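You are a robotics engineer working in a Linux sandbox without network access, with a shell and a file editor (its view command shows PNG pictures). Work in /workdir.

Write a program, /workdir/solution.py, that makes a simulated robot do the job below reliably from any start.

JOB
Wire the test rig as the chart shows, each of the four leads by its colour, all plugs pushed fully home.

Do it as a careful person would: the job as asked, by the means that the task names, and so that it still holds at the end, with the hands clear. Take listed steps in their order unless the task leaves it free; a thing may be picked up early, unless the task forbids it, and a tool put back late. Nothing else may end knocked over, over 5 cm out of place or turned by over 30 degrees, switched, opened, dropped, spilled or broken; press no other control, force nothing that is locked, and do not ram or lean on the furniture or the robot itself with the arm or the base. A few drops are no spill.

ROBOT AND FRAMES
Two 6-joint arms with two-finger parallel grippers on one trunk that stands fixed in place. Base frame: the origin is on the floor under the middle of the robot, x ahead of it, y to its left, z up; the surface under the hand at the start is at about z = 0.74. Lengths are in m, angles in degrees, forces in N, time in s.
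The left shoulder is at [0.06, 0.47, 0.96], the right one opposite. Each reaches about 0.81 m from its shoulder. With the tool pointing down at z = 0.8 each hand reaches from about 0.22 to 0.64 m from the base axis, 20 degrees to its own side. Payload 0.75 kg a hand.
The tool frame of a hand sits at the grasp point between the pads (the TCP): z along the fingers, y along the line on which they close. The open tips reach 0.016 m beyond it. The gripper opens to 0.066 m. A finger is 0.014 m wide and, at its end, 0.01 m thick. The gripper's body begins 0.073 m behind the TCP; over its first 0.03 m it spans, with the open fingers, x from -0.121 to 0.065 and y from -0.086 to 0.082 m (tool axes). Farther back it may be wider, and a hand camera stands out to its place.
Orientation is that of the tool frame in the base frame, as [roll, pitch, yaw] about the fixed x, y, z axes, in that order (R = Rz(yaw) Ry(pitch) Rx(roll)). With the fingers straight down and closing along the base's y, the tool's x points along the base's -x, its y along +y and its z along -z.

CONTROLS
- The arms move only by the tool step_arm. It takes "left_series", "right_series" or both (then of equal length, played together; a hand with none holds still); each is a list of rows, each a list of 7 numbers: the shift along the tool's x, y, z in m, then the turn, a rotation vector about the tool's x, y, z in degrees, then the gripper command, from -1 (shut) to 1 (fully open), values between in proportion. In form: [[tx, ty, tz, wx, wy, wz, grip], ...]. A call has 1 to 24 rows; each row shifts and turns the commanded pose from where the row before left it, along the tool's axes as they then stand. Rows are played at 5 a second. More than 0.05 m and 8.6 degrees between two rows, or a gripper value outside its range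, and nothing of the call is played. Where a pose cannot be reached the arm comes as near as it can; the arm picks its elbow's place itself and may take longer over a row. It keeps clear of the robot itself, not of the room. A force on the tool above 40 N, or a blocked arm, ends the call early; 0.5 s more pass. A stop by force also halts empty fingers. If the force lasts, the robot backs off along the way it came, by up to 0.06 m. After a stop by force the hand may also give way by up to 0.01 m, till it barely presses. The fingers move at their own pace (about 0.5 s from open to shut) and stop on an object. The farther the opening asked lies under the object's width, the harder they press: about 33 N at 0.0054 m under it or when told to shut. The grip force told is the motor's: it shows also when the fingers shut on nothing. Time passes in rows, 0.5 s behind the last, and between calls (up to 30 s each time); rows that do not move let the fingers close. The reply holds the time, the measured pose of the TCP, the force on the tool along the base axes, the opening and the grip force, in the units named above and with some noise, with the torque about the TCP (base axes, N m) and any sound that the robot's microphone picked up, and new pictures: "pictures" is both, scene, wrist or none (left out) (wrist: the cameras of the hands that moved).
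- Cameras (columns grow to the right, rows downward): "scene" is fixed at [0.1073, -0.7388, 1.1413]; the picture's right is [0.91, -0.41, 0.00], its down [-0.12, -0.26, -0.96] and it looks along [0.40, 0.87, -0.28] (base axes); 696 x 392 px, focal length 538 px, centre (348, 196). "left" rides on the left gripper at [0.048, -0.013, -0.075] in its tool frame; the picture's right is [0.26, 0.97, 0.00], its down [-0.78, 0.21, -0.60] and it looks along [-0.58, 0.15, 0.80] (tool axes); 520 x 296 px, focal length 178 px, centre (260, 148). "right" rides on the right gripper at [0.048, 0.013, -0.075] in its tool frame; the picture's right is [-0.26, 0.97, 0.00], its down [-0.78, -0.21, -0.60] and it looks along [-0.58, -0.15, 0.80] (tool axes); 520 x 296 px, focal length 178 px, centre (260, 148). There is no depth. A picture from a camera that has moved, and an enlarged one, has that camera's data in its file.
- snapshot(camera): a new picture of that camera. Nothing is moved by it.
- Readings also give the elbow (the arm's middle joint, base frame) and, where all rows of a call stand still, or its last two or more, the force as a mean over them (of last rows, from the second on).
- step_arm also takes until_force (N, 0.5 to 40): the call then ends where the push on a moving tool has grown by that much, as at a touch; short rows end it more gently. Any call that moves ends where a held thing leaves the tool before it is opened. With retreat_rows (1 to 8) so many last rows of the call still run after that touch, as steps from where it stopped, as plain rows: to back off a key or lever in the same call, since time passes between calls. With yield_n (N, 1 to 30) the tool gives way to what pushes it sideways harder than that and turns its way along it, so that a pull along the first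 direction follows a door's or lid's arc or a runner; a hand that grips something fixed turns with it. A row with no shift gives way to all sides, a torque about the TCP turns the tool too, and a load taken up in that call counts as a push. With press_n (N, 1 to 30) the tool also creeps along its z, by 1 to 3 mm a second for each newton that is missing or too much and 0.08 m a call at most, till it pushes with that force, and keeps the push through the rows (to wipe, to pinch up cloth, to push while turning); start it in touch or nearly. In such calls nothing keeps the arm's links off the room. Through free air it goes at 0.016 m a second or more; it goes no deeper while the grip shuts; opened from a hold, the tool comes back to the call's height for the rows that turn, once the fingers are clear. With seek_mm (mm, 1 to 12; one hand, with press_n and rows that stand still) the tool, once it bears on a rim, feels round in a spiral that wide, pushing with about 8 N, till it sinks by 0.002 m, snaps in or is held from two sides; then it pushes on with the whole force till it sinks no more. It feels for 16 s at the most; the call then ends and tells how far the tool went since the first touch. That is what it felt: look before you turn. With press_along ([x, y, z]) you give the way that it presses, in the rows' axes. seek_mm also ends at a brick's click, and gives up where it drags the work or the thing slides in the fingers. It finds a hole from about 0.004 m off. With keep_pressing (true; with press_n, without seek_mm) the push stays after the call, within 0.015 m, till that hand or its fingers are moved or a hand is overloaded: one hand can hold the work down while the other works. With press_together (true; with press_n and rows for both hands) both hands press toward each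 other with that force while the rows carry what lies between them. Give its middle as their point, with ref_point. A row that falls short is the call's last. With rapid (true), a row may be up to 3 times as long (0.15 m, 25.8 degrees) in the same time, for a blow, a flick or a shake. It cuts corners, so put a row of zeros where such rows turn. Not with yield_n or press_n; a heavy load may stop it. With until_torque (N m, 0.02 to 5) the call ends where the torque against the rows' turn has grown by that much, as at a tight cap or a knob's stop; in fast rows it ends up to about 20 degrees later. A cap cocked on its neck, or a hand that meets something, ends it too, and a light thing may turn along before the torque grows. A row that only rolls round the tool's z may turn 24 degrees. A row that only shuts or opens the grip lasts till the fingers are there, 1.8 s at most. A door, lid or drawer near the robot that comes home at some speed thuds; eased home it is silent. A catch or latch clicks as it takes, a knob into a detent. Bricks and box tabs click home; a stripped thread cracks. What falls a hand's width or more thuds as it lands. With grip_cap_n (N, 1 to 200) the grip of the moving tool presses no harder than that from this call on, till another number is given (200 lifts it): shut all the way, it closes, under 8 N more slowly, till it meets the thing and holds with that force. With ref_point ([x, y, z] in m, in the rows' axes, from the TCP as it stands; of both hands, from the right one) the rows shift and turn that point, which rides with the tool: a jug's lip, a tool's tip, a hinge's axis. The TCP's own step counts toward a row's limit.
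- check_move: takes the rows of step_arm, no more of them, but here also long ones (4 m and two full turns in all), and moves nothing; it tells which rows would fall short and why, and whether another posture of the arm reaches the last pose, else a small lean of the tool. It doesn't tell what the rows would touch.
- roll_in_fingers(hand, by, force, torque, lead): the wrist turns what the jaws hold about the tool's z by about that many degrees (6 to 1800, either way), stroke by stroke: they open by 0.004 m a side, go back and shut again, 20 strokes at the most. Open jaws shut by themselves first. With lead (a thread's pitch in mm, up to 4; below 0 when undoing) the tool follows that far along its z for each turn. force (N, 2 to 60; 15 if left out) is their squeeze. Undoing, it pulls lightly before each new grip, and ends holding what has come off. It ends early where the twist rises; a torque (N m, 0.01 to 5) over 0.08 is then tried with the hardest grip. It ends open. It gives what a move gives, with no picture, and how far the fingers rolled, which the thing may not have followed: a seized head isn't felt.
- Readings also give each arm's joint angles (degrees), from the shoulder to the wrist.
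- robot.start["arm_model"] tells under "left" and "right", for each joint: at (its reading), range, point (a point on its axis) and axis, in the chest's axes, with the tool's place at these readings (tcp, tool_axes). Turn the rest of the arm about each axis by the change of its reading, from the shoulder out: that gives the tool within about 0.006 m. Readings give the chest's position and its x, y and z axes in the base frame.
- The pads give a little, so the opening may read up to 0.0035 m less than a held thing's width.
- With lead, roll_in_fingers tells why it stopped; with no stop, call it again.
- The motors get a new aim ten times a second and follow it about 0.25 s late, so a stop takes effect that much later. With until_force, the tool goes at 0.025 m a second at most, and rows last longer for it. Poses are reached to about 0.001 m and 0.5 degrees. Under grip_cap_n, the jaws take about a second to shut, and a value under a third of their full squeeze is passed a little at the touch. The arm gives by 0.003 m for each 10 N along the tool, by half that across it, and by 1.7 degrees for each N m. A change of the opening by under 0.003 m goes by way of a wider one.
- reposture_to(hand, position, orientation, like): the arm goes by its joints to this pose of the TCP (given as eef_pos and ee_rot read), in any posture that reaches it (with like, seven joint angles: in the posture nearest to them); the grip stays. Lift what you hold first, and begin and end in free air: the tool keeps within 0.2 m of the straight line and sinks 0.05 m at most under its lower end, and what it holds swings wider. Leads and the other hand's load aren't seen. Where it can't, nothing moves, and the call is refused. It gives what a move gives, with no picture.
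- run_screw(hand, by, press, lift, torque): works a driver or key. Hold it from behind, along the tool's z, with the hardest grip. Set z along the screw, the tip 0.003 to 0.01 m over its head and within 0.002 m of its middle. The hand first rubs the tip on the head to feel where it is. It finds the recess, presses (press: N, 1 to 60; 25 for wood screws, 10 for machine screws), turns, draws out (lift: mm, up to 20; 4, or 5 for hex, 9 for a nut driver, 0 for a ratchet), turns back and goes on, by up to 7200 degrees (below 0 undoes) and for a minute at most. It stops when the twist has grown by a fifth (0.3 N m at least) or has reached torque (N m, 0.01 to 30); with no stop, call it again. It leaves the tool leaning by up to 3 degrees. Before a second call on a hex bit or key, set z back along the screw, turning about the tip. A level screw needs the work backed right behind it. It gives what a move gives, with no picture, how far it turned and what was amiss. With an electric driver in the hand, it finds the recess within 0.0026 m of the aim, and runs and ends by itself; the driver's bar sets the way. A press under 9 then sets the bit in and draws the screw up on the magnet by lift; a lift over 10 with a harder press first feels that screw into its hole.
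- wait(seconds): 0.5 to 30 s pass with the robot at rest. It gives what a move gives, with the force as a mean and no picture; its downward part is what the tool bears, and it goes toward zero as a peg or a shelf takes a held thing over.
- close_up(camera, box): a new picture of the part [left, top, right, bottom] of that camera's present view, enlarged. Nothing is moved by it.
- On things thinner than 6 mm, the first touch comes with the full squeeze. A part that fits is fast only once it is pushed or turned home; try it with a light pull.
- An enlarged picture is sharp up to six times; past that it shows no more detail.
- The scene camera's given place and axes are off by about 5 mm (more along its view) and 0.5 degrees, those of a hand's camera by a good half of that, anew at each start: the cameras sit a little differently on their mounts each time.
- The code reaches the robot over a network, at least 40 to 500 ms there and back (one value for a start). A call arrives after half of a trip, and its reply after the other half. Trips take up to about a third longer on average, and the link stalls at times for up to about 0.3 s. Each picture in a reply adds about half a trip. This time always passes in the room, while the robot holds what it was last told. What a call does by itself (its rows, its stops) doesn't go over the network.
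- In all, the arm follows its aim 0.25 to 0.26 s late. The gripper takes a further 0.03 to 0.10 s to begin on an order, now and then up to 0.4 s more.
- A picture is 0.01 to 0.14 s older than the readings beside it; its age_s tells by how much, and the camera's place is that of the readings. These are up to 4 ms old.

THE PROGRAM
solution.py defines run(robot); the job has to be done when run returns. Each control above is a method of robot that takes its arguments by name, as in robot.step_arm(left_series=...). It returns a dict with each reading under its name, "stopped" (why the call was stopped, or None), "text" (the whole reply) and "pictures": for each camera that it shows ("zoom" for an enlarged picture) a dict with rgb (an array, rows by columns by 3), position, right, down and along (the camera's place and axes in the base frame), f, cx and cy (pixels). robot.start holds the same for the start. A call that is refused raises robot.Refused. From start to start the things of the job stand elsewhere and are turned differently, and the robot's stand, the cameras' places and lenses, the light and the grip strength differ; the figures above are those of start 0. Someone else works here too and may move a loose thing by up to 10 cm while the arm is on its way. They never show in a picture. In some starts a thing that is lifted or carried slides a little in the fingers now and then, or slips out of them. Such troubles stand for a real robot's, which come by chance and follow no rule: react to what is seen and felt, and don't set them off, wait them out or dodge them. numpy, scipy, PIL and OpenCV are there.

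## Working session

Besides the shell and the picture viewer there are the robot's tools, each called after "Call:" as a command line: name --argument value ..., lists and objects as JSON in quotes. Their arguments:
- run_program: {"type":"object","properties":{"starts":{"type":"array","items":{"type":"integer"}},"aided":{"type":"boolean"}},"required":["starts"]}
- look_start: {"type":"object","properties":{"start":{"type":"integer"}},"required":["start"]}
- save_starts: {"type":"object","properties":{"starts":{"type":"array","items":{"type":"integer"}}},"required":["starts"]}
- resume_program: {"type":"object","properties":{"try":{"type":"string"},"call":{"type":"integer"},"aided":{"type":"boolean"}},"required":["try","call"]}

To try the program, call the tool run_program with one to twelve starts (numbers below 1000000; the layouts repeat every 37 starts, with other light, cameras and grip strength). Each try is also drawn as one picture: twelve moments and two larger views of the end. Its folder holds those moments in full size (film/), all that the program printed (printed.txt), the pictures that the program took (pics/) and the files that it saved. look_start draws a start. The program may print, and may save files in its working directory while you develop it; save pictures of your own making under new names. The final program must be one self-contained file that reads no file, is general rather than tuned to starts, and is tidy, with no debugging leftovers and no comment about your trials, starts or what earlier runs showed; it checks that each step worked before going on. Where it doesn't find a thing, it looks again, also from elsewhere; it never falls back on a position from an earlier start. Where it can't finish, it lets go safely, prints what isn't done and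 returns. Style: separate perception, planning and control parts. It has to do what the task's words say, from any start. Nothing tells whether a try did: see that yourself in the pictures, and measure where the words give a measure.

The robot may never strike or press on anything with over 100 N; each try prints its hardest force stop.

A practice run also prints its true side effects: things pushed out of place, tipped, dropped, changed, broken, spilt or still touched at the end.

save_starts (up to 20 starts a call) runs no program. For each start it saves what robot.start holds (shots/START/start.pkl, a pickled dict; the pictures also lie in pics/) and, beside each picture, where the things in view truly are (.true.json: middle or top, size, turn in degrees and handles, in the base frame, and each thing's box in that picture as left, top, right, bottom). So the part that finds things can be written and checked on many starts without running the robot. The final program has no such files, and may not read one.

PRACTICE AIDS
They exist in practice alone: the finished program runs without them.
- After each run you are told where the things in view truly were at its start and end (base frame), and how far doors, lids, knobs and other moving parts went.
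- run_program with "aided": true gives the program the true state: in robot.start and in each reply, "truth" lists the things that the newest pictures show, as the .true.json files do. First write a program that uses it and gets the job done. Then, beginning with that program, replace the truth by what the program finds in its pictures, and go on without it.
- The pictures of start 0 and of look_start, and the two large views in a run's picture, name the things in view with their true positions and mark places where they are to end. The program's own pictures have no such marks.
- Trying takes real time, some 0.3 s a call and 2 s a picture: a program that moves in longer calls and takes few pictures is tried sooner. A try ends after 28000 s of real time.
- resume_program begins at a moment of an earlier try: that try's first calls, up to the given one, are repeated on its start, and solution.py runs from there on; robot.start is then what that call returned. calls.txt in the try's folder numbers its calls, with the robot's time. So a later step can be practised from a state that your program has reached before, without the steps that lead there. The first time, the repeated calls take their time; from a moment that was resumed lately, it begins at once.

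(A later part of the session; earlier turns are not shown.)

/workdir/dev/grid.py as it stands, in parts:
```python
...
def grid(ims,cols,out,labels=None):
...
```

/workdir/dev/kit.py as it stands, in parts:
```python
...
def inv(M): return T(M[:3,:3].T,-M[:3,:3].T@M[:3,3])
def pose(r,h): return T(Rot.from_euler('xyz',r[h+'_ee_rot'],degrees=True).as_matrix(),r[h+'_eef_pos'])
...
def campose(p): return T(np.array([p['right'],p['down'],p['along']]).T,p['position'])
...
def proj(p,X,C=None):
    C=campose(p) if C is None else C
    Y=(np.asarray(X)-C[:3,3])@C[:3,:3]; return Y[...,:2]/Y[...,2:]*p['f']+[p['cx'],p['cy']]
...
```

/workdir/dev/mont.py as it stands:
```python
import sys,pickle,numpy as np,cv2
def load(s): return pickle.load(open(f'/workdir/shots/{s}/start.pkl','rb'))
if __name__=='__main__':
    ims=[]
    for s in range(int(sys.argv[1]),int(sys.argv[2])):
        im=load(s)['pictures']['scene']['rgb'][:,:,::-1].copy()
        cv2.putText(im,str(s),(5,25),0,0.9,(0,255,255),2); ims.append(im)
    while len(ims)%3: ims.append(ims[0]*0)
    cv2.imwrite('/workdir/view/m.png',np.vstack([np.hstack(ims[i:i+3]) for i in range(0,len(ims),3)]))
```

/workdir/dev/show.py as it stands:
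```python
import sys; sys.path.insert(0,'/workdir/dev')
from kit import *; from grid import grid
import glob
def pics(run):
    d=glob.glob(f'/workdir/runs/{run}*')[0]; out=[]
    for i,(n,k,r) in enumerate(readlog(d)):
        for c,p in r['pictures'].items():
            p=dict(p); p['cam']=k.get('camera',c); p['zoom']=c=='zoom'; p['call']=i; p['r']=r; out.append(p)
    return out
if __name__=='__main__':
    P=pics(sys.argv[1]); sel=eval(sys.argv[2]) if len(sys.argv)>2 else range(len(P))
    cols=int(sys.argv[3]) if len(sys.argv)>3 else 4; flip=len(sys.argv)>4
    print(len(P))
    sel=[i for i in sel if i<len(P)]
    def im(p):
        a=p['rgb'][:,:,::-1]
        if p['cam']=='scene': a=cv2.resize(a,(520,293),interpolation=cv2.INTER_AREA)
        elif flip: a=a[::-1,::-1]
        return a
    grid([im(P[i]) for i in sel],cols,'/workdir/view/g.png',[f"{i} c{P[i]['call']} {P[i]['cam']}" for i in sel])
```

View /workdir/view/g.png

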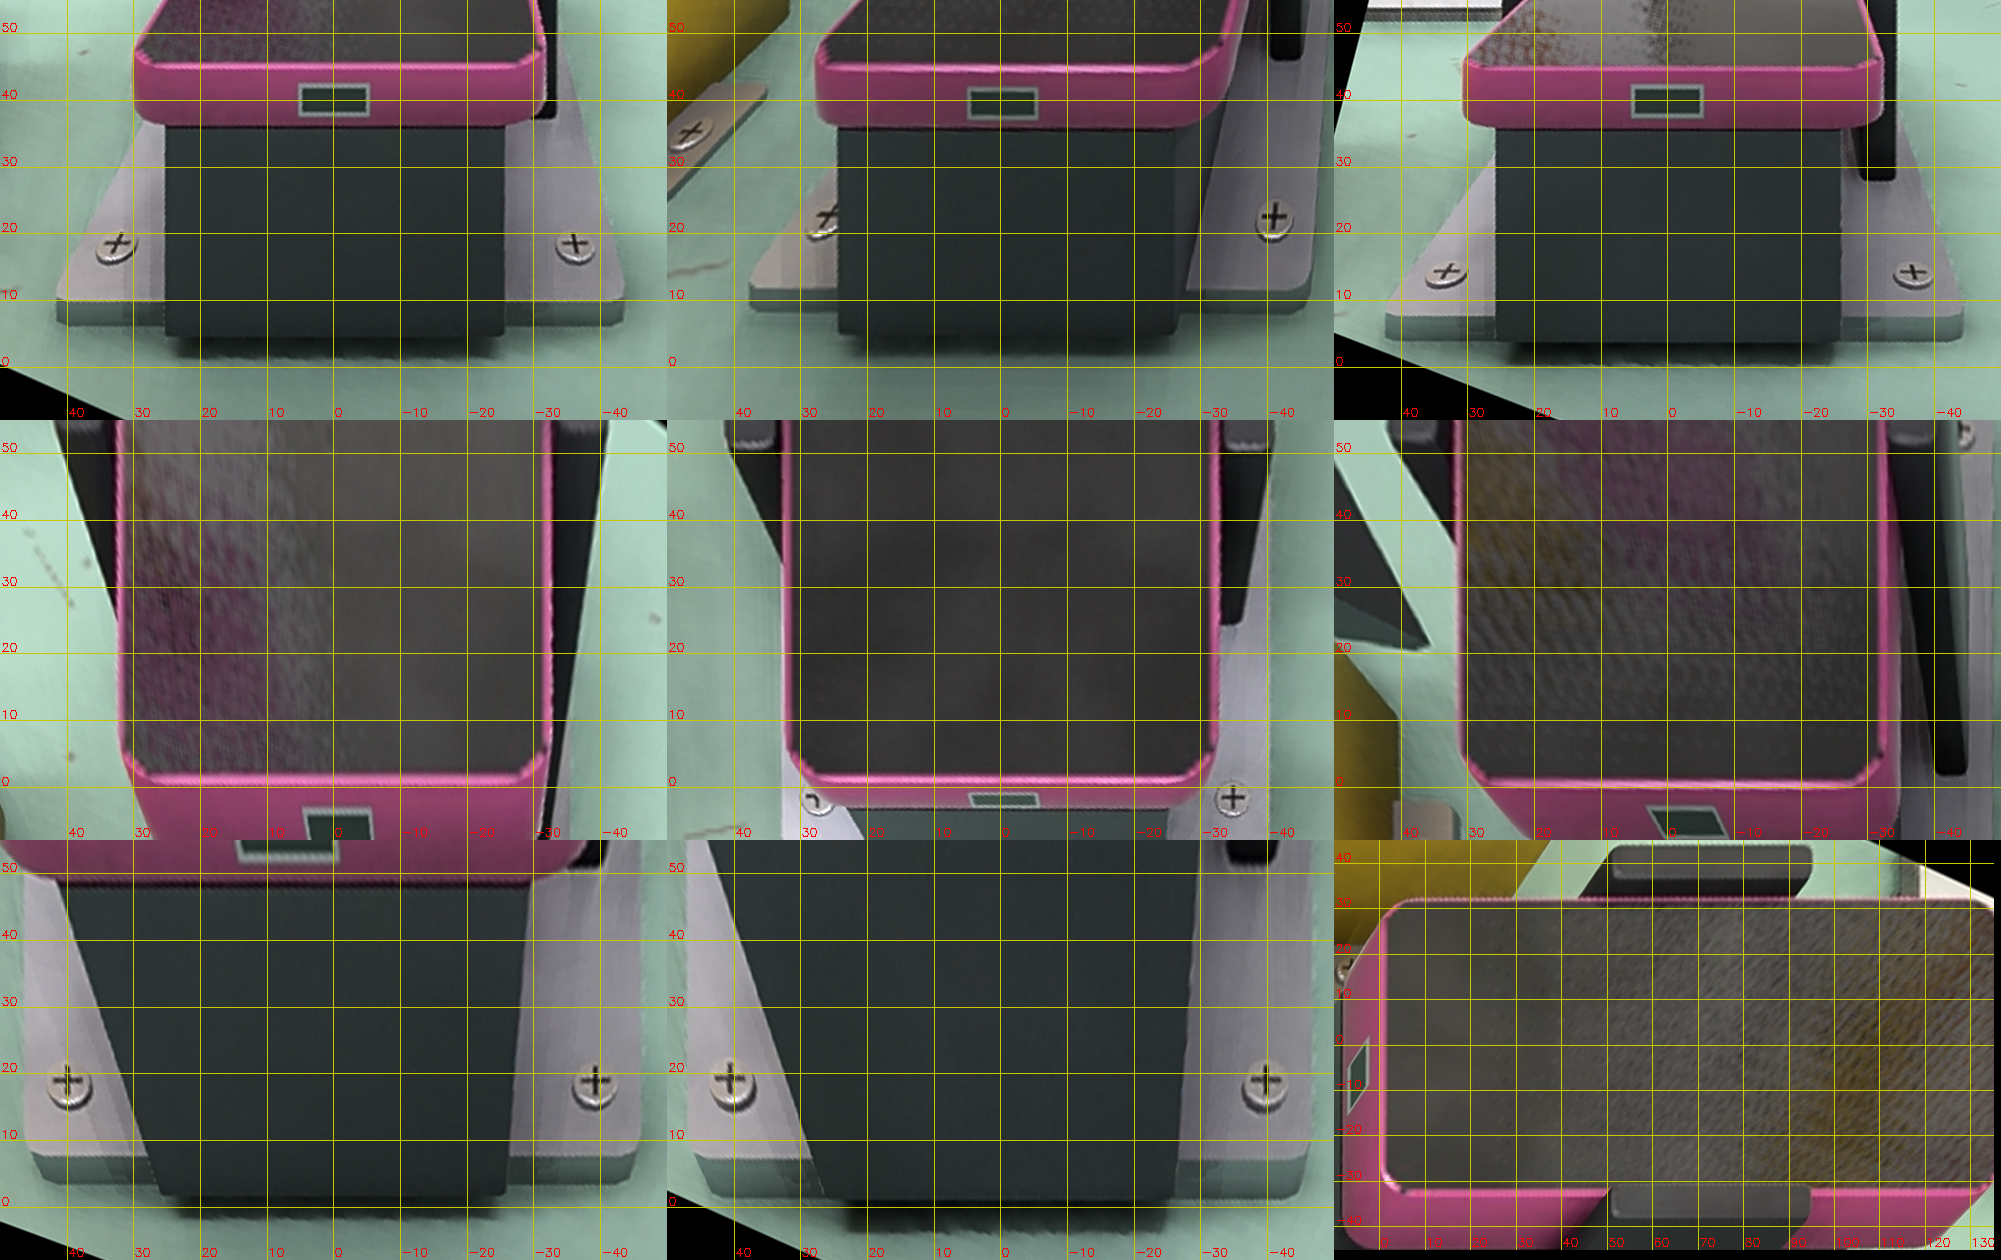

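```bash
cd /workdir; cat > dev/stats.py <<'E'
import sys; sys.path.insert(0,'/workdir/dev')
from kit import *; from mont import load; from grid import grid
import json
ims=[]
for s in range(0,37):
    d=load(s); 
    for c in('left','right','scene'):
        im=d['pictures'][c]['rgb']; hsv=cv2.cvtColor(im,cv2.COLOR_RGB2HSV)
        m=(hsv[...,0]>45)&(hsv[...,0]<85)&(hsv[...,1]>25)&(hsv[...,1]<110)&(hsv[...,2]>90)
        g=cv2.cvtColor(im,cv2.COLOR_RGB2GRAY).astype(np.float32); n=g-cv2.GaussianBlur(g,(0,0),1.5)
        print(s,c[0],np.median(im[m],0),'%.1f'%(1.48*np.median(np.abs(n[m]))),end=' | ')
    print()
    if s<20: ims.append(d['pictures']['left' if s%2 else 'right']['rgb'][::-1,::-1,::-1])
grid(ims,4,'/workdir/view/g.png',list(range(20)))
E
python3 dev/stats.py
```

```text
0 l [178. 213. 186.] 1.2 | 0 r [153. 183. 169.] 1.0 | 0 s [158. 188. 163.] 1.4 | 
1 l [170. 215. 187.] 1.0 | 1 r [175. 226. 204.] 1.3 | 1 s [168. 206. 182.] 1.3 | 
2 l [185. 221. 190.] 1.0 | 2 r [178. 201. 168.] 1.1 | 2 s [168. 203. 180.] 1.2 | 
3 l [160. 190. 163.] 1.2 | 3 r [138. 171. 151.] 1.0 | 3 s [155. 189. 162.] 1.6 | 
4 l [152. 179. 153.] 1.0 | 4 r [134. 157. 134.] 1.0 | 4 s [164. 195. 168.] 1.3 | 
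5 l [135. 162. 130.] 0.9 | 5 r [162. 188. 152.] 1.0 | 5 s [136. 174. 142.] 1.9 | 
6 l [177. 211. 177.] 1.1 | 6 r [181. 215. 181.] 1.1 | 6 s [169. 207. 176.] 1.5 | 
7 l [153. 185. 150.] 1.0 | 7 r [128. 157. 132.] 1.0 | 7 s [164. 197. 165.] 1.3 | 
8 l [171. 207. 180.] 1.1 | 8 r [176. 211. 183.] 1.1 | 8 s [167. 208. 180.] 1.2 | 
9 l [149. 181. 158.] 0.9 | 9 r [151. 182. 156.] 1.2 | 9 s [137. 169. 146.] 1.0 | 
10 l [144. 174. 146.] 1.1 | 10 r [152. 178. 148.] 1.1 | 10 s [139. 168. 142.] 1.3 | 
11 l [138. 165. 135.] 1.0 | 11 r [141. 176. 150.] 1.0 | 11 s [148. 172. 140.] 1.1 | 
12 l [158. 195. 170.] 1.0 | 12 r [154. 186. 160.] 1.0 | 12 s [146. 181. 153.] 1.2 | 
13 l [153. 187. 153.] 1.1 | 13 r [148. 177. 147.] 1.0 | 13 s [142. 171. 141.] 1.5 | 
14 l [178. 206. 167.] 1.0 | 14 r [173. 201. 160.] 1.1 | 14 s [151. 172. 138.] 1.0 | 
15 l [152. 191. 168.] 1.0 | 15 r [165. 198. 176.] 1.2 | 15 s [145. 174. 152.] 1.3 | 
16 l [164. 197. 163.] 1.1 | 16 r [149. 176. 143.] 1.2 | 16 s [153. 180. 148.] 1.3 | 
17 l [188. 227. 195.] 1.1 | 17 r [195. 222. 184.] 1.1 | 17 s [145. 174. 151.] 1.2 | 
18 l [151. 183. 158.] 1.0 | 18 r [152. 177. 149.] 1.0 | 18 s [148. 177. 151.] 1.2 | 
19 l [126. 164. 147.] 0.9 | 19 r [168. 199. 167.] 1.0 | 19 s [146. 175. 150.] 1.1 | 
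20 l [171. 196. 163.] 1.0 | 20 r [165. 209. 189.] 1.2 | 20 s [151. 181. 154.] 1.3 | 
21 l [150. 191. 168.] 1.1 | 21 r [173. 217. 188.] 1.1 | 21 s [155. 196. 172.] 1.2 | 
22 l [159. 197. 178.] 1.0 | 22 r [136. 161. 136.] 1.0 | 22 s [176. 215. 189.] 1.4 | 
23 l [143. 172. 144.] 1.0 | 23 r [148. 172. 140.] 1.0 | 23 s [148. 167. 137.] 1.3 | 
24 l [156. 186. 158.] 1.0 | 24 r [153. 181. 154.] 1.0 | 24 s [134. 164. 141.] 1.2 | 
25 l [187. 209. 170.] 0.9 | 25 r [177. 206. 168.] 1.2 | 25 s [155. 185. 153.] 1.4 | 
26 l [170. 200. 168.] 1.1 | 26 r [173. 204. 173.] 1.2 | 26 s [149. 171. 139.] 1.1 | 
27 l [176. 204. 170.] 1.0 | 27 r [192. 220. 180.] 1.1 | 27 s [175. 199. 160.] 1.2 | 
28 l [161. 198. 169.] 1.1 | 28 r [150. 191. 165.] 1.2 | 28 s [119. 149. 127.] 1.1 | 
29 l [165. 198. 168.] 1.0 | 29 r [162. 184. 151.] 1.0 | 29 s [142.5 167.  145. ] 26.1 | 
30 l [152. 182. 160.] 1.0 | 30 r [138. 172. 155.] 1.1 | 30 s [110. 140. 133.] 1.1 | 
31 l [134. 189. 178.] 1.1 | 31 r [143. 171. 145.] 1.2 | 31 s [142. 176. 154.] 1.4 | 
32 l [201. 245. 216.] 1.2 | 32 r [162. 189. 160.] 1.0 | 32 s [159. 189. 165.] 1.1 | 
33 l [138. 171. 142.] 1.0 | 33 r [164. 200. 166.] 1.1 | 33 s [160. 191. 156.] 1.0 | 
34 l [126. 159. 142.] 0.9 | 34 r [128. 155. 133.] 1.0 | 34 s [134. 166. 143.] 1.1 | 
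35 l [159. 194. 172.] 1.0 | 35 r [156. 198. 178.] 1.0 | 35 s [157. 195. 170.] 1.4 | 
36 l [172. 210. 170.] 1.0 | 36 r [177. 208. 172.] 1.0 | 36 s [182. 213. 179.] 1.4 | 
```

View /workdir/view/g.png

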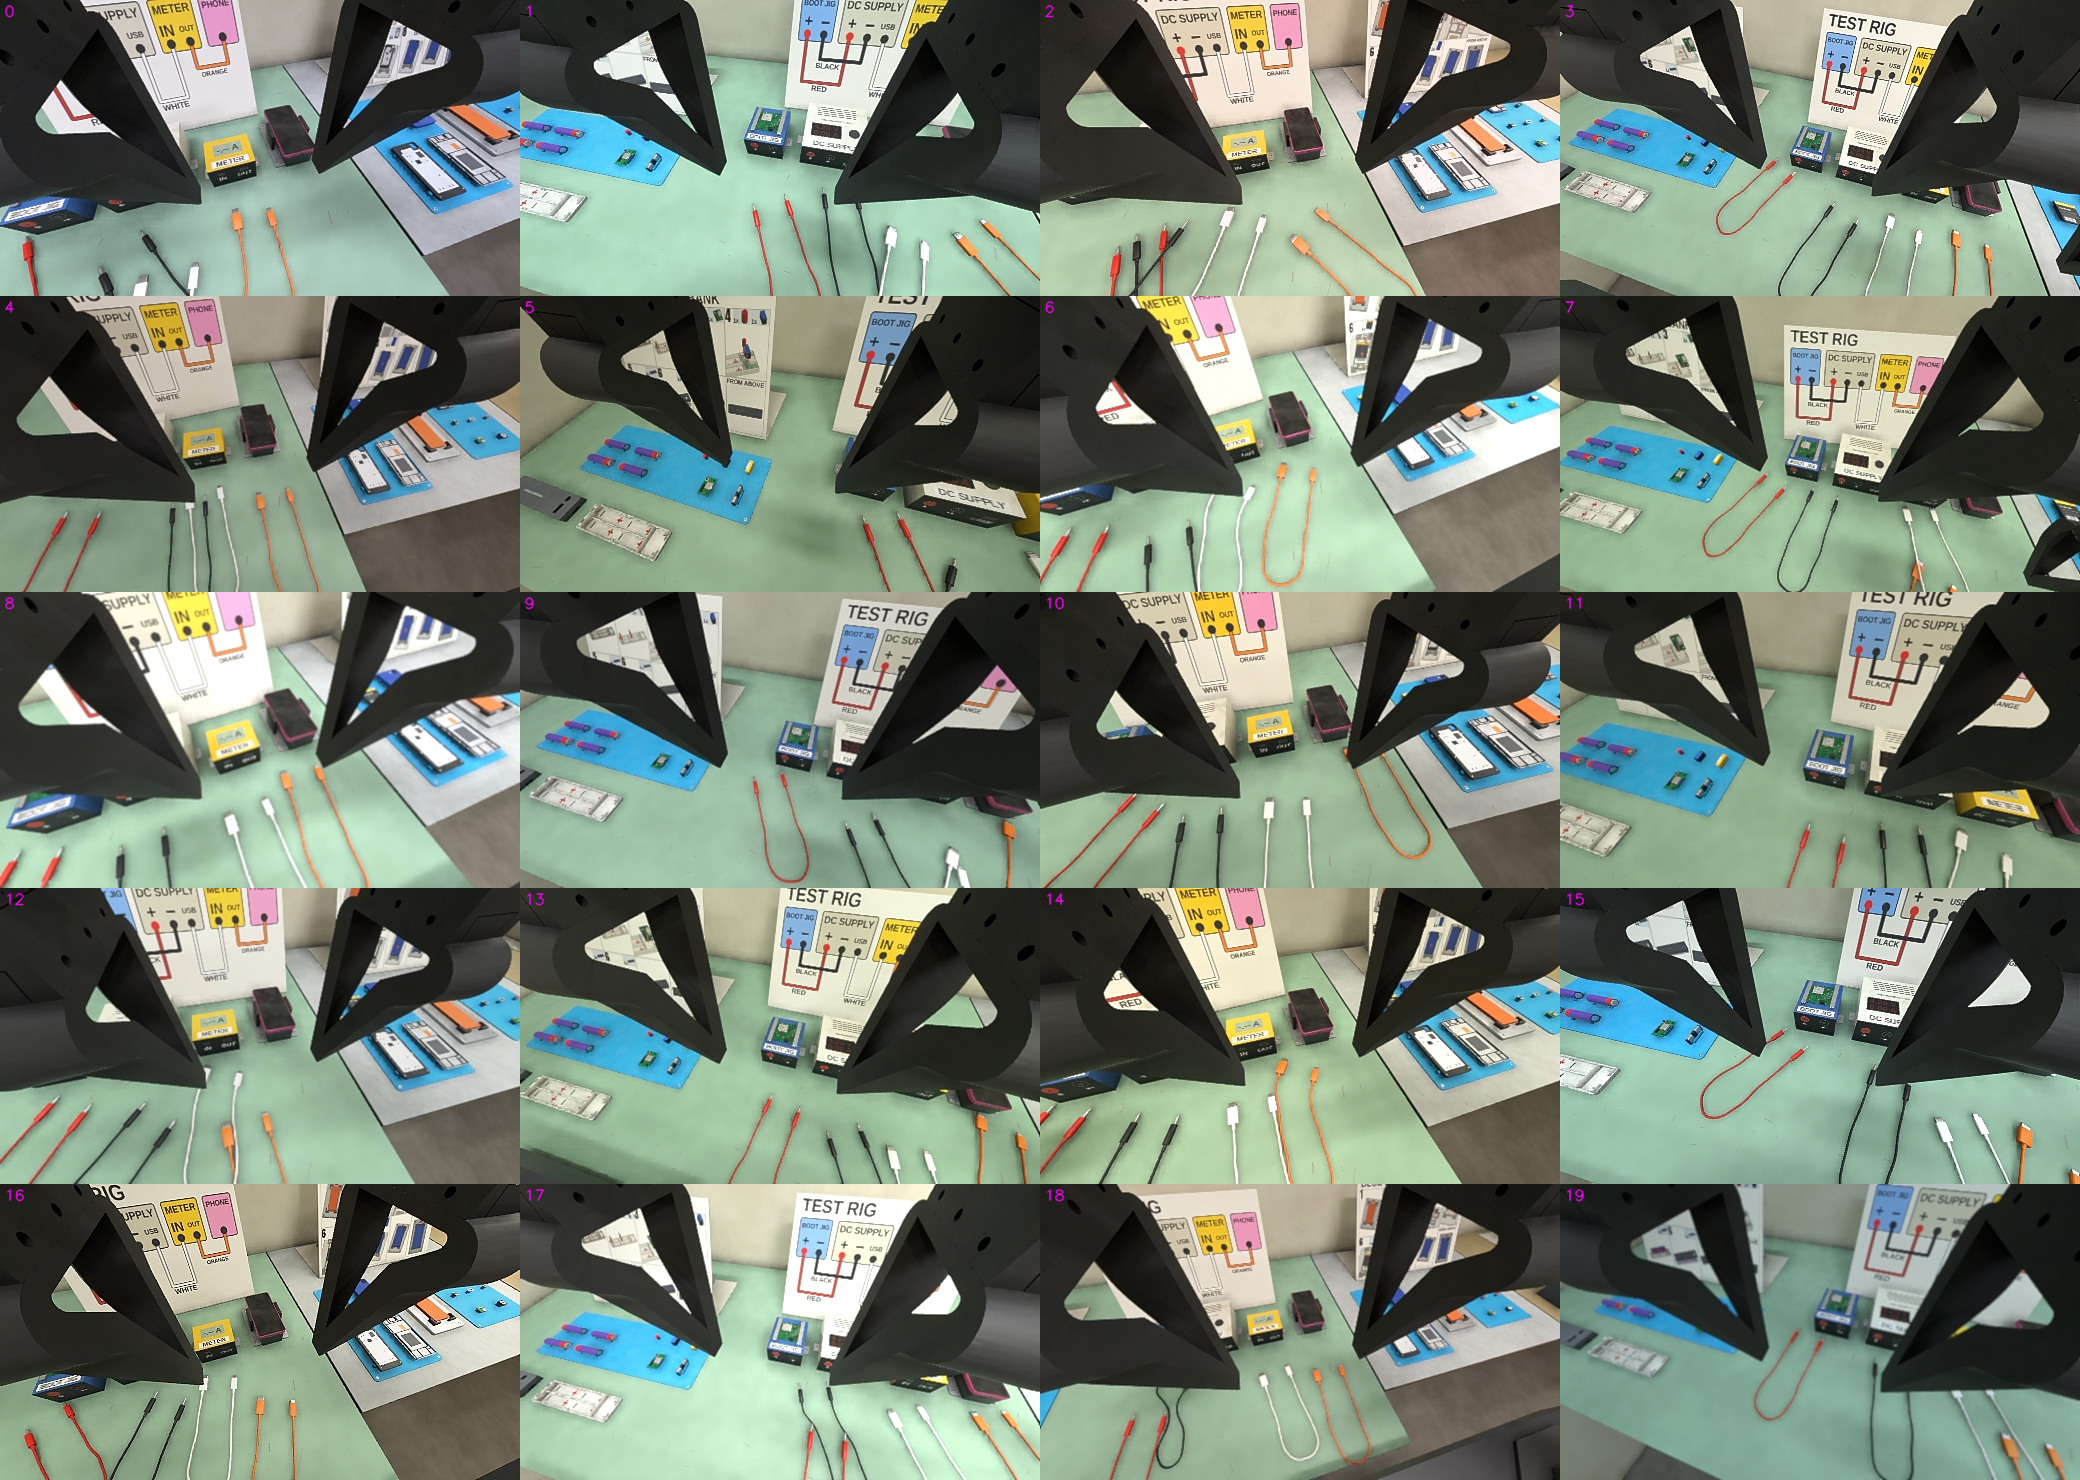

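```bash
cd /workdir; python3 - <<'E'
import json
for s in range(37):
    t=json.load(open(f'/workdir/shots/{s}/pics/000_scene.true.json'))['things']
    print(s,[(x['name'][:11],x['centre'][:2],x.get('yaw')) for x in t if x['name'] in('black contact bar','yellow torch module','small mid-frame')])
E
```

```text
0 [('black conta', [0.385, 0.44], -90.0), ('yellow torc', [0.45, 0.44], -90.0), ('small mid-f', [0.371, -0.436], -90.0)]
1 [('black conta', [0.435, 0.39], -90.0)]
2 [('small mid-f', [0.421, -0.386], -90.0), ('black conta', [0.435, 0.49], -90.0), ('yellow torc', [0.5, 0.49], -90.0)]
3 [('small mid-f', [0.421, -0.336], -90.0)]
4 [('black conta', [0.435, 0.49], -90.0), ('yellow torc', [0.5, 0.49], -90.0), ('small mid-f', [0.421, -0.386], -90.0)]
5 [('black conta', [0.385, 0.59], -90.0), ('yellow torc', [0.45, 0.59], -90.0)]
6 [('black conta', [0.435, 0.49], -90.0), ('yellow torc', [0.5, 0.49], -90.0), ('small mid-f', [0.421, -0.386], -90.0)]
7 [('small mid-f', [0.421, -0.336], -90.0)]
8 [('small mid-f', [0.371, -0.436], -90.0), ('black conta', [0.385, 0.44], -90.0)]
9 [('small mid-f', [0.421, -0.386], -90.0), ('black conta', [0.435, 0.49], -90.0)]
10 [('small mid-f', [0.421, -0.336], -90.0), ('black conta', [0.435, 0.54], -90.0)]
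11 [('black conta', [0.435, 0.49], -90.0), ('yellow torc', [0.5, 0.49], -90.0)]
12 [('small mid-f', [0.421, -0.386], -90.0), ('black conta', [0.435, 0.49], -90.0)]
13 [('black conta', [0.385, 0.44], -90.0), ('yellow torc', [0.45, 0.44], -90.0), ('small mid-f', [0.371, -0.436], -90.0)]
14 [('black conta', [0.435, 0.54], -90.0), ('yellow torc', [0.5, 0.54], -90.0), ('small mid-f', [0.421, -0.336], -90.0)]
15 [('black conta', [0.435, 0.39], -90.0), ('yellow torc', [0.5, 0.39], -90.0), ('small mid-f', [0.421, -0.486], -90.0)]
16 [('black conta', [0.435, 0.49], -90.0), ('small mid-f', [0.421, -0.386], -90.0), ('yellow torc', [0.5, 0.49], -90.0)]
17 [('small mid-f', [0.421, -0.386], -90.0), ('black conta', [0.435, 0.49], -90.0)]
18 [('black conta', [0.435, 0.44], -90.0), ('yellow torc', [0.5, 0.44], -90.0)]
19 [('small mid-f', [0.471, -0.286], -90.0)]
20 [('black conta', [0.435, 0.39], -90.0), ('yellow torc', [0.5, 0.39], -90.0)]
21 [('small mid-f', [0.471, -0.286], -90.0)]
22 [('black conta', [0.435, 0.54], -90.0), ('small mid-f', [0.421, -0.336], -90.0)]
23 [('small mid-f', [0.421, -0.286], -90.0), ('black conta', [0.435, 0.59], -90.0)]
24 [('black conta', [0.435, 0.49], -90.0), ('small mid-f', [0.421, -0.386], -90.0), ('yellow torc', [0.5, 0.49], -90.0)]
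25 [('black conta', [0.435, 0.49], -90.0), ('yellow torc', [0.5, 0.49], -90.0), ('small mid-f', [0.421, -0.386], -90.0)]
26 [('black conta', [0.385, 0.39], -90.0), ('yellow torc', [0.45, 0.39], -90.0), ('small mid-f', [0.371, -0.486], -90.0)]
27 [('black conta', [0.485, 0.54], -90.0), ('yellow torc', [0.55, 0.54], -90.0)]
28 []
29 [('black conta', [0.485, 0.54], -90.0), ('small mid-f', [0.471, -0.336], -90.0), ('yellow torc', [0.55, 0.54], -90.0)]
30 [('small mid-f', [0.421, -0.286], -90.0), ('black conta', [0.435, 0.59], -90.0)]
31 [('black conta', [0.385, 0.39], -90.0), ('yellow torc', [0.45, 0.39], -90.0)]
32 [('small mid-f', [0.471, -0.286], -90.0)]
33 [('small mid-f', [0.421, -0.386], -90.0)]
34 []
35 [('small mid-f', [0.421, -0.386], -90.0)]
36 [('black conta', [0.435, 0.49], -90.0), ('small mid-f', [0.421, -0.386], -90.0)]
```

View /workdir/view/m2.png

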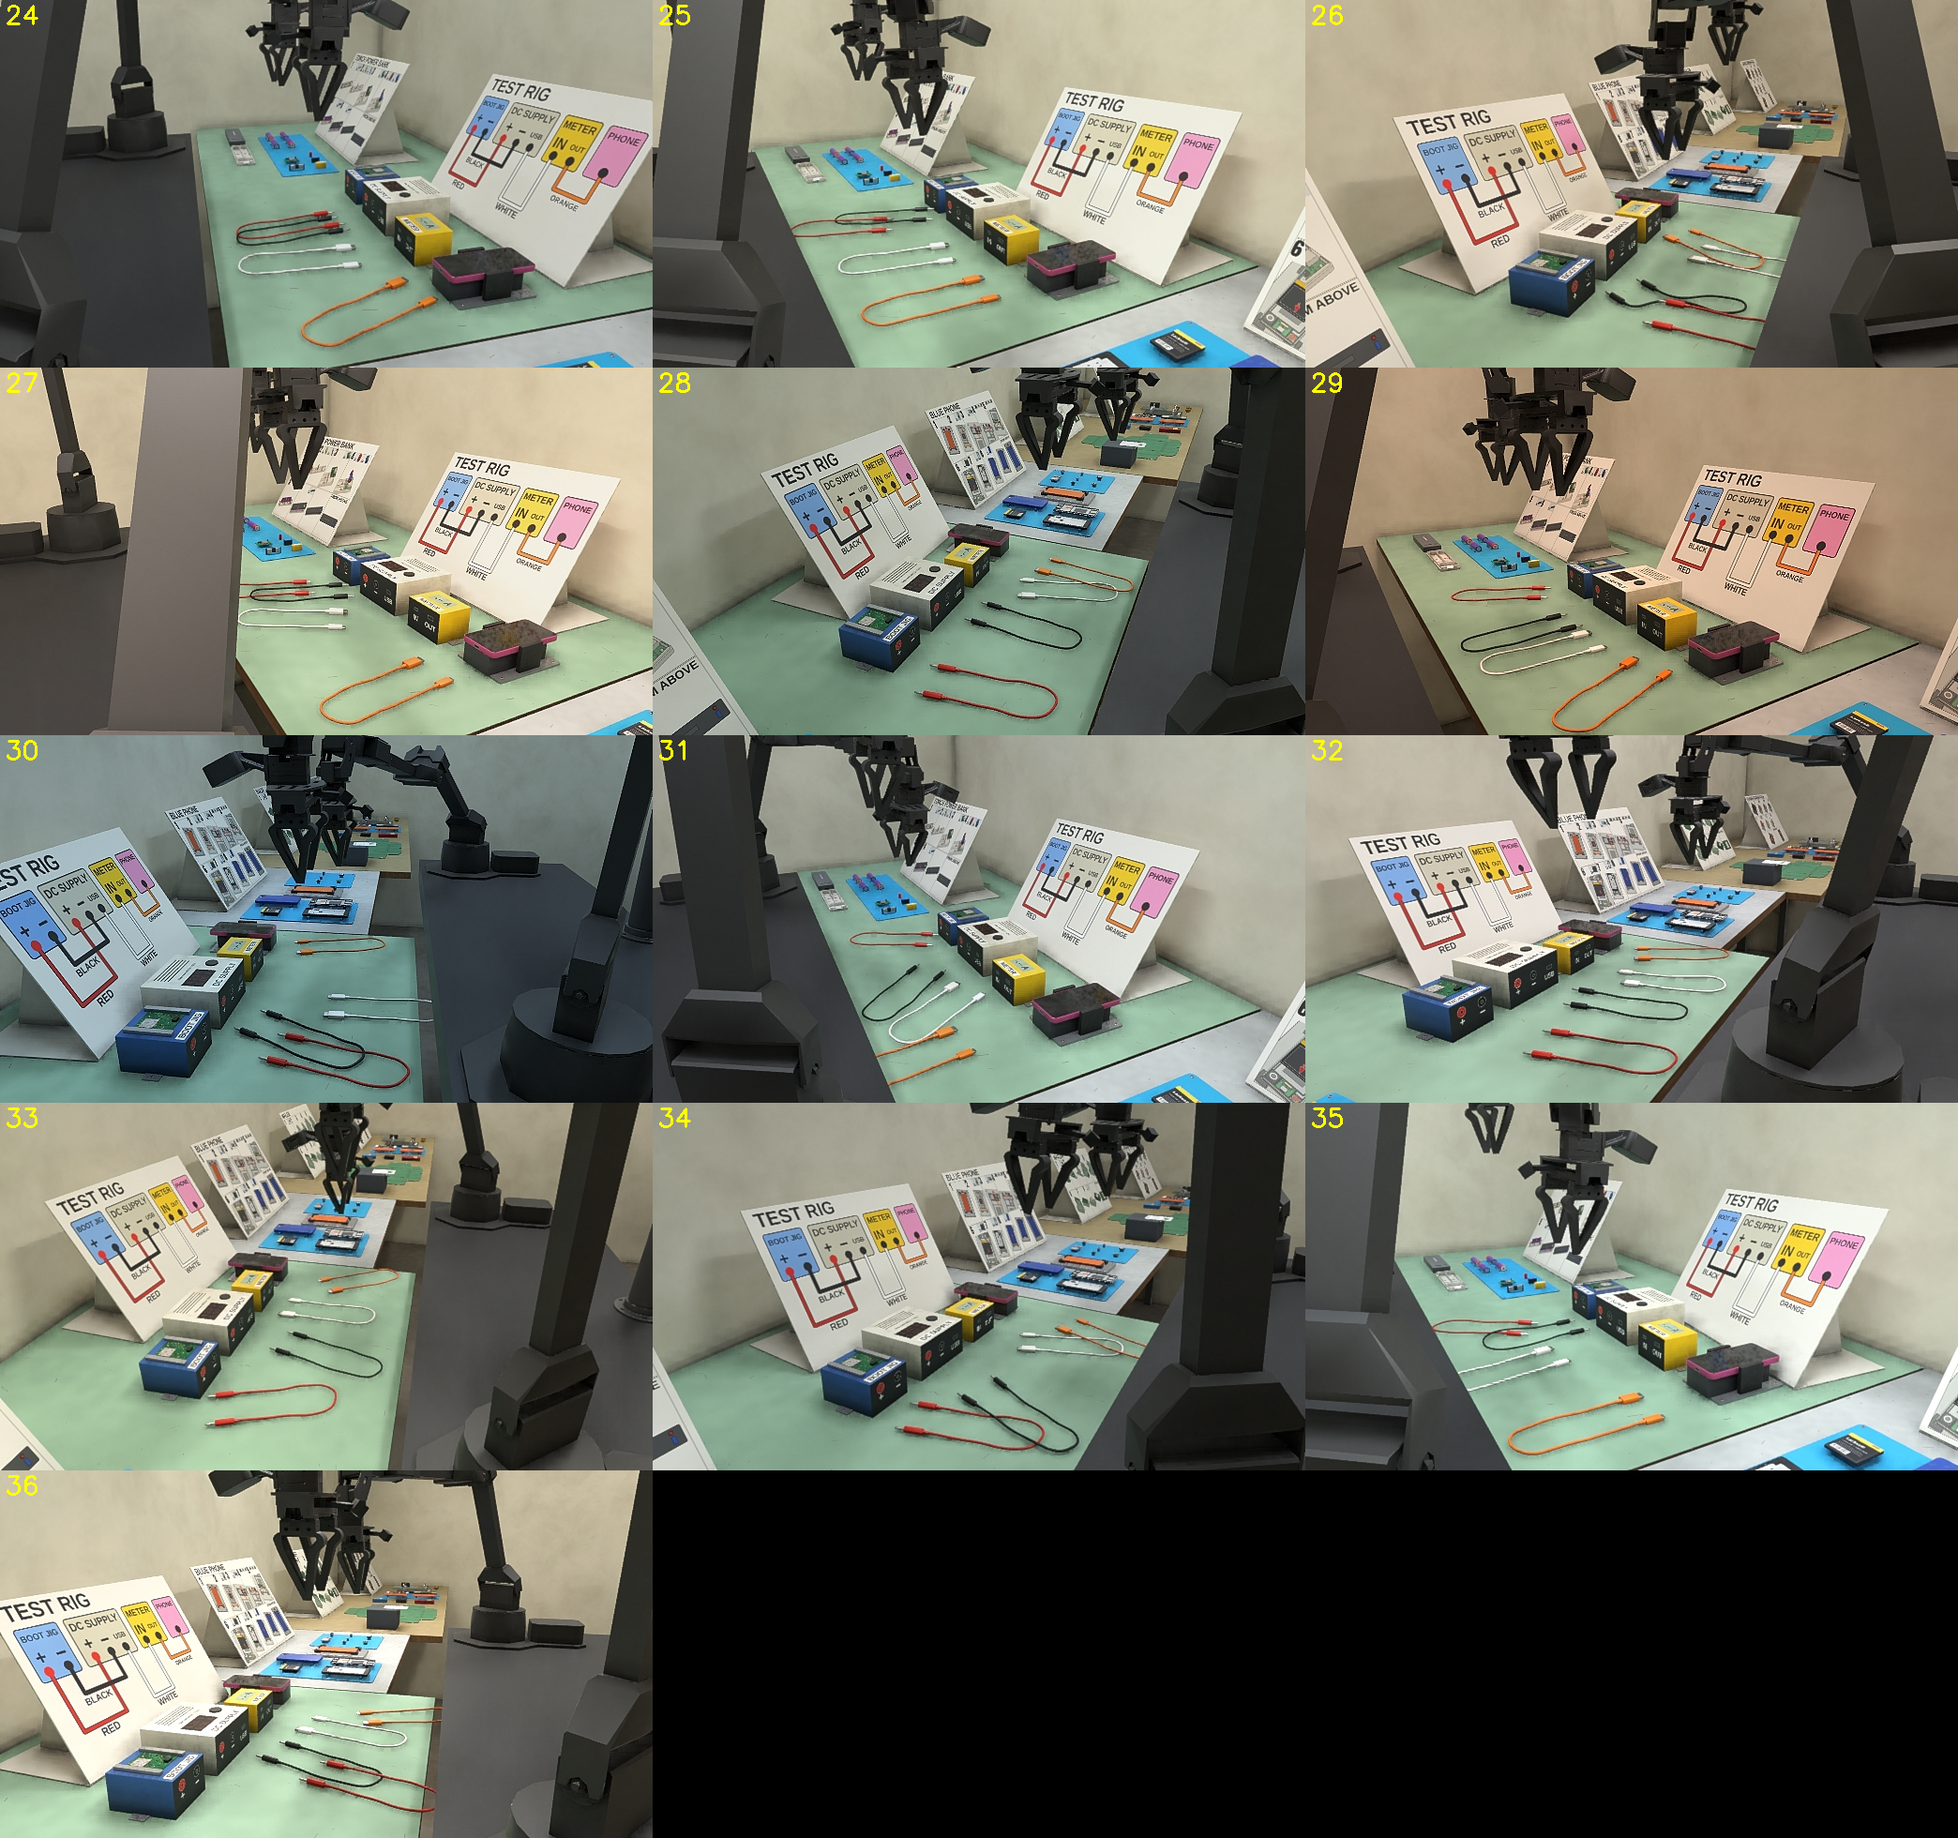

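```bash
cd /workdir; cat > dev/fing.py <<'E'
import sys; sys.path.insert(0,'/workdir/dev')
from show import *
P=pics('005'); ims=[]
for i in(31,33,35,37):
    p=P[i]; im=cv2.resize(p['rgb'],None,fx=2,fy=2,interpolation=cv2.INTER_CUBIC); im=(255*(im/255.)**.55).astype(np.uint8)[:,:,::-1].copy()
    for x in range(0,520,50): cv2.line(im,(2*x,0),(2*x,600),(0,200,200),1); cv2.putText(im,str(x),(2*x+2,12),0,.4,(0,0,255),1)
    for y in range(0,296,50): cv2.line(im,(0,2*y),(1040,2*y),(0,200,200),1); cv2.putText(im,str(y),(2,2*y-2),0,.4,(0,0,255),1)
    ims.append(im)
print(inv(pose(p['r'],'right'))@campose(p))
grid(ims,2,'/workdir/view/g.png')
from mont import load
for h in('left','right'):
    Ms=np.array([inv(pose(load(s),h))@campose(load(s)['pictures'][h]) for s in range(37)])
    print(h,Ms.mean(0),Ms.std(0),[load(s)[h+'_gripper_width'] for s in range(37)],sep='\n')
E
python3 dev/fing.py
```

```text
[[-0.258  -0.7764 -0.575   0.0467]
 [ 0.9661 -0.207  -0.1539  0.0128]
 [ 0.0005 -0.5952  0.8035 -0.0753]
 [ 0.      0.      0.      1.    ]]
left
[[ 0.2556 -0.7761 -0.5765  0.0481]
 [ 0.9668  0.2052  0.1525 -0.0129]
 [-0.0001 -0.5964  0.8027 -0.075 ]
 [ 0.      0.      0.      1.    ]]
[[0.001  0.0008 0.0011 0.0008]
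 [0.0003 0.0011 0.0014 0.0008]
 [0.0013 0.0011 0.0008 0.001 ]
 [0.     0.     0.     0.    ]]
[0.0657, 0.0659, 0.066, 0.0661, 0.0662, 0.0658, 0.0657, 0.0659, 0.0661, 0.0659, 0.066, 0.0664, 0.0658, 0.0663, 0.066, 0.0657, 0.0659, 0.0659, 0.066, 0.066, 0.0658, 0.0659, 0.0659, 0.0659, 0.0661, 0.0662, 0.0659, 0.0655, 0.0659, 0.066, 0.0663, 0.0662, 0.0662, 0.066, 0.0661, 0.066, 0.0661]
right
[[-0.2556 -0.7758 -0.5768  0.0483]
 [ 0.9668 -0.2051 -0.1526  0.0127]
 [ 0.0001 -0.5967  0.8025 -0.0747]
 [ 0.      0.      0.      1.    ]]
[[0.0012 0.0011 0.0016 0.0009]
 [0.0003 0.0012 0.0013 0.0009]
 [0.0014 0.0015 0.0011 0.0009]
 [0.     0.     0.     0.    ]]
[0.0661, 0.0658, 0.066, 0.066, 0.066, 0.0659, 0.0658, 0.0661, 0.0664, 0.0662, 0.0662, 0.0659, 0.0659, 0.0661, 0.0661, 0.0661, 0.0663, 0.066, 0.0661, 0.066, 0.0661, 0.0657, 0.066, 0.0659, 0.0661, 0.0659, 0.0662, 0.0661, 0.0661, 0.066, 0.0662, 0.0661, 0.066, 0.0663, 0.0661, 0.0661, 0.0661]
```

View /workdir/view/g.png

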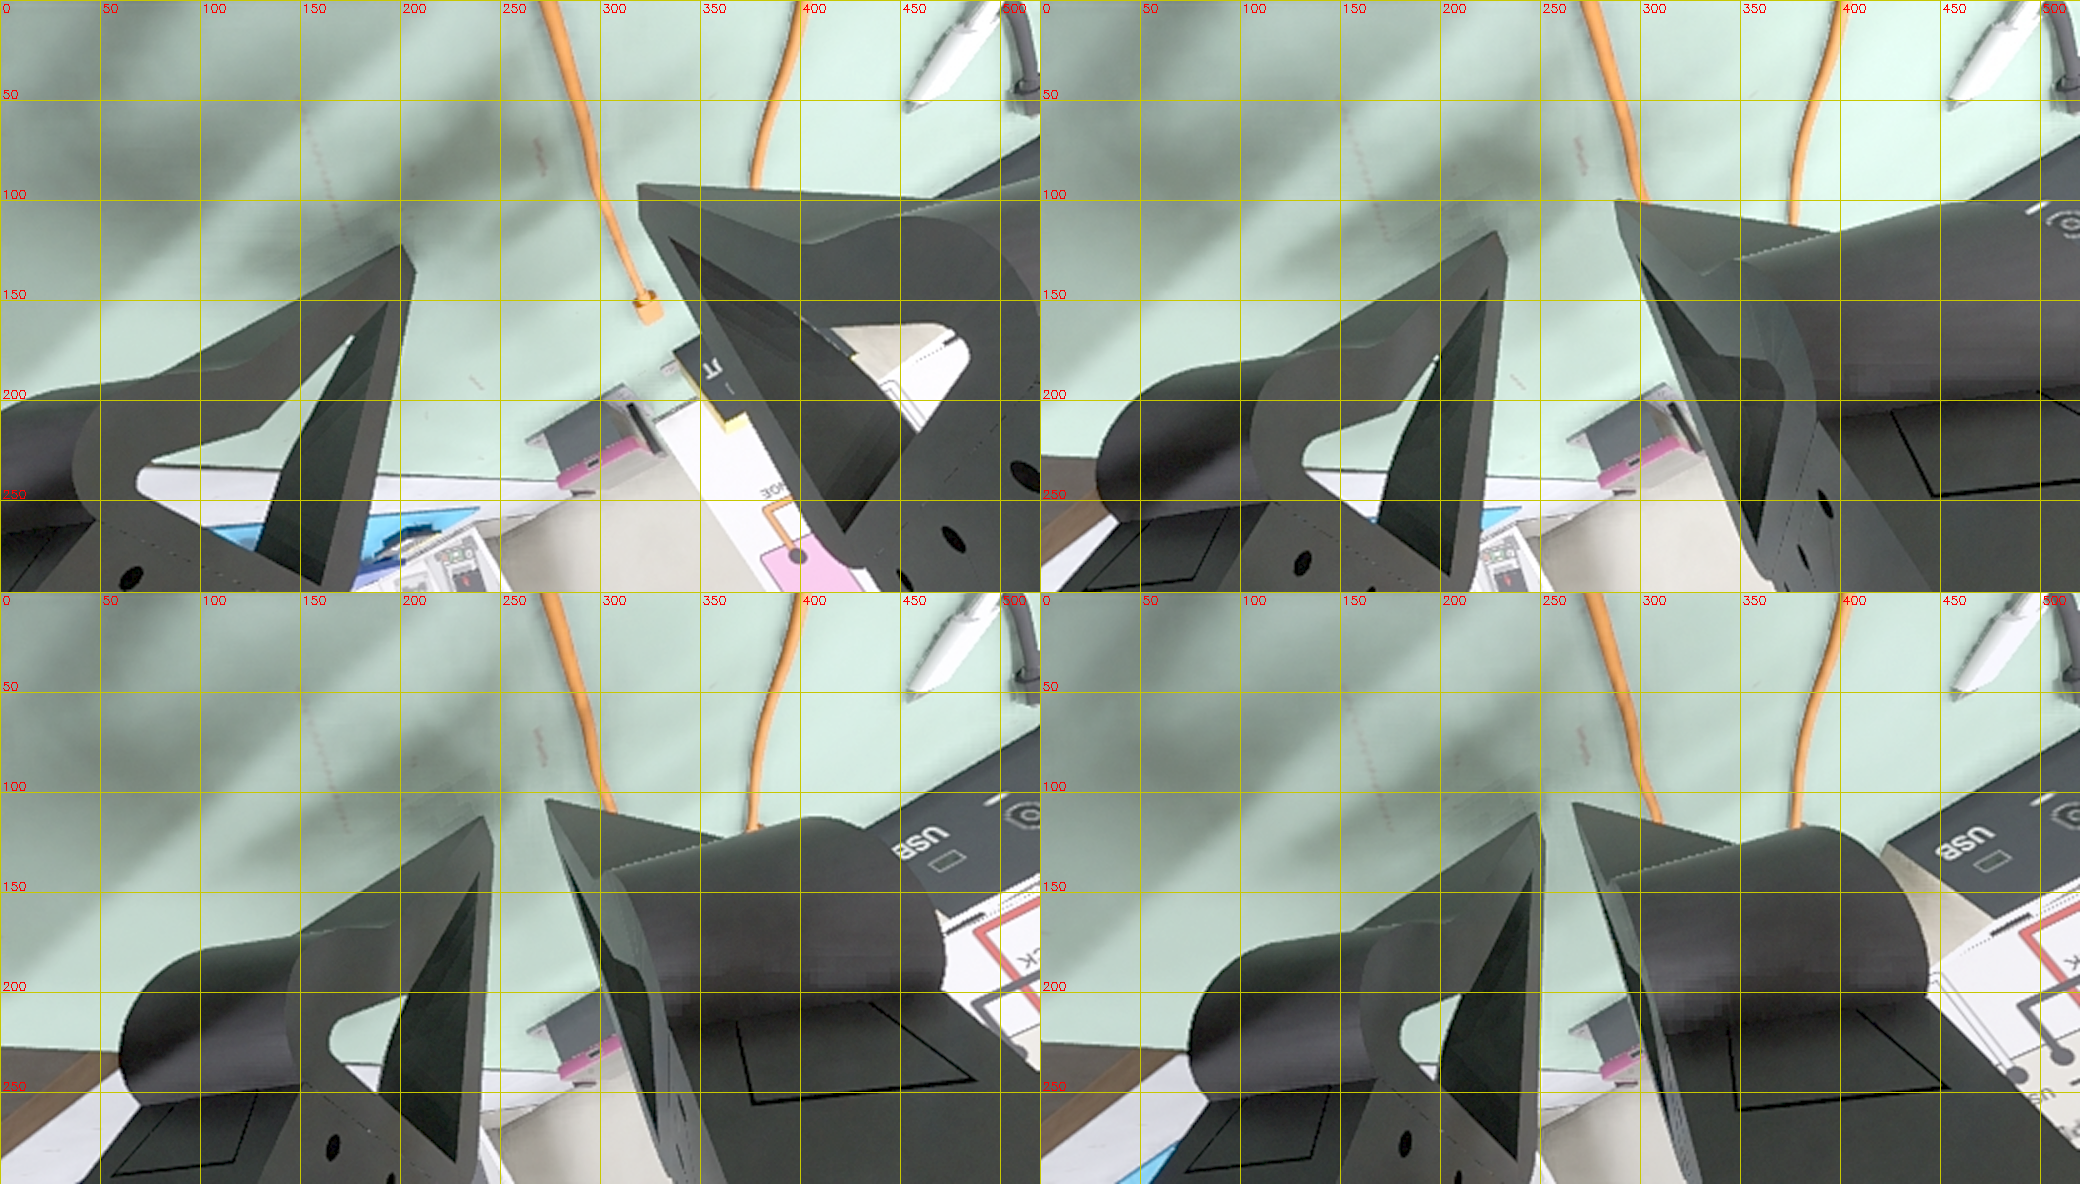

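```bash
cd /workdir; cat > dev/fing2.py <<'E'
import sys; sys.path.insert(0,'/workdir/dev')
from kit import *
from scipy.optimize import least_squares
C=np.array([[-0.2556,-0.7758,-0.5768,0.048],[0.9668,-0.2051,-0.1526,0.013],[0,-0.5967,0.8025,-0.075],[0,0,0,1]])
p=dict(f=178.4,cx=260,cy=148)
far={66.1:[(200.5,122),(208,135),(194,150),(160,292),(68,241),(65,289),(48,260)],33.1:[(227,115),(233.5,128),(224,143),(204,288),(131,233),(131,281),(116,251)],16.9:[(241.5,112),(247,125),(239.5,139),(228,285),(164,226),(167,278),(152,245)],10.1:[(247,110),(252,124),(246,138),(238,283),(180,222),(183,276),(167,243)]}
near={66.1:[(319,91.5),(319.5,110),(335,118),(422,266),(485,177),(477,270)],33.1:[(287.5,100),(290,117),(298,126),(359,272),(372,197),(392,251)],16.9:[(273,103)],10.1:[(266.5,105)]}
for D,s in((far,-1),(near,1)):
    for i in range(7):
        obs=[(w,v[i]) for w,v in D.items() if len(v)>i]
        if len(obs)<2: continue
        r=least_squares(lambda X:np.concatenate([proj(p,X+[0,s*w/2000,0],C)-q for w,q in obs]),[0,0,0.]); print(s,i,r.x*1000,np.abs(r.fun).max())
E
python3 dev/fing2.py
```

```text
-1 0 [ 9.4088  0.5116 15.9077] 0.396621999812794
-1 1 [ 0.1347  0.7552 16.6073] 0.603842819940354
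-1 2 [ 3.2529 -0.8183 -2.1283] 0.45408648248158556
-1 3 [-15.9893  -6.0545 -55.4688] 1.135611264930958
-1 4 [ 19.6377  -6.1571 -55.2862] 1.7290046297629544
-1 5 [ 13.3419  -6.2422 -62.331 ] 0.571900815608501
-1 6 [ 19.7666  -6.9947 -59.0846] 0.8210033895254867
1 0 [ 9.3467  1.4598 16.8235] 0.3969111899761515
1 1 [-1.1897  1.0859 16.96  ] 0.054703719545855733
1 2 [ 3.9406  2.9163 -3.0672] 0.13835981501951267
1 3 [-16.9598   8.9173 -54.9675] 0.032874291267546596
1 4 [ 19.567    8.4444 -55.6469] 1.2875571687954448
1 5 [ -4.5184  14.3752 -58.0717] 13.93040480117179
```

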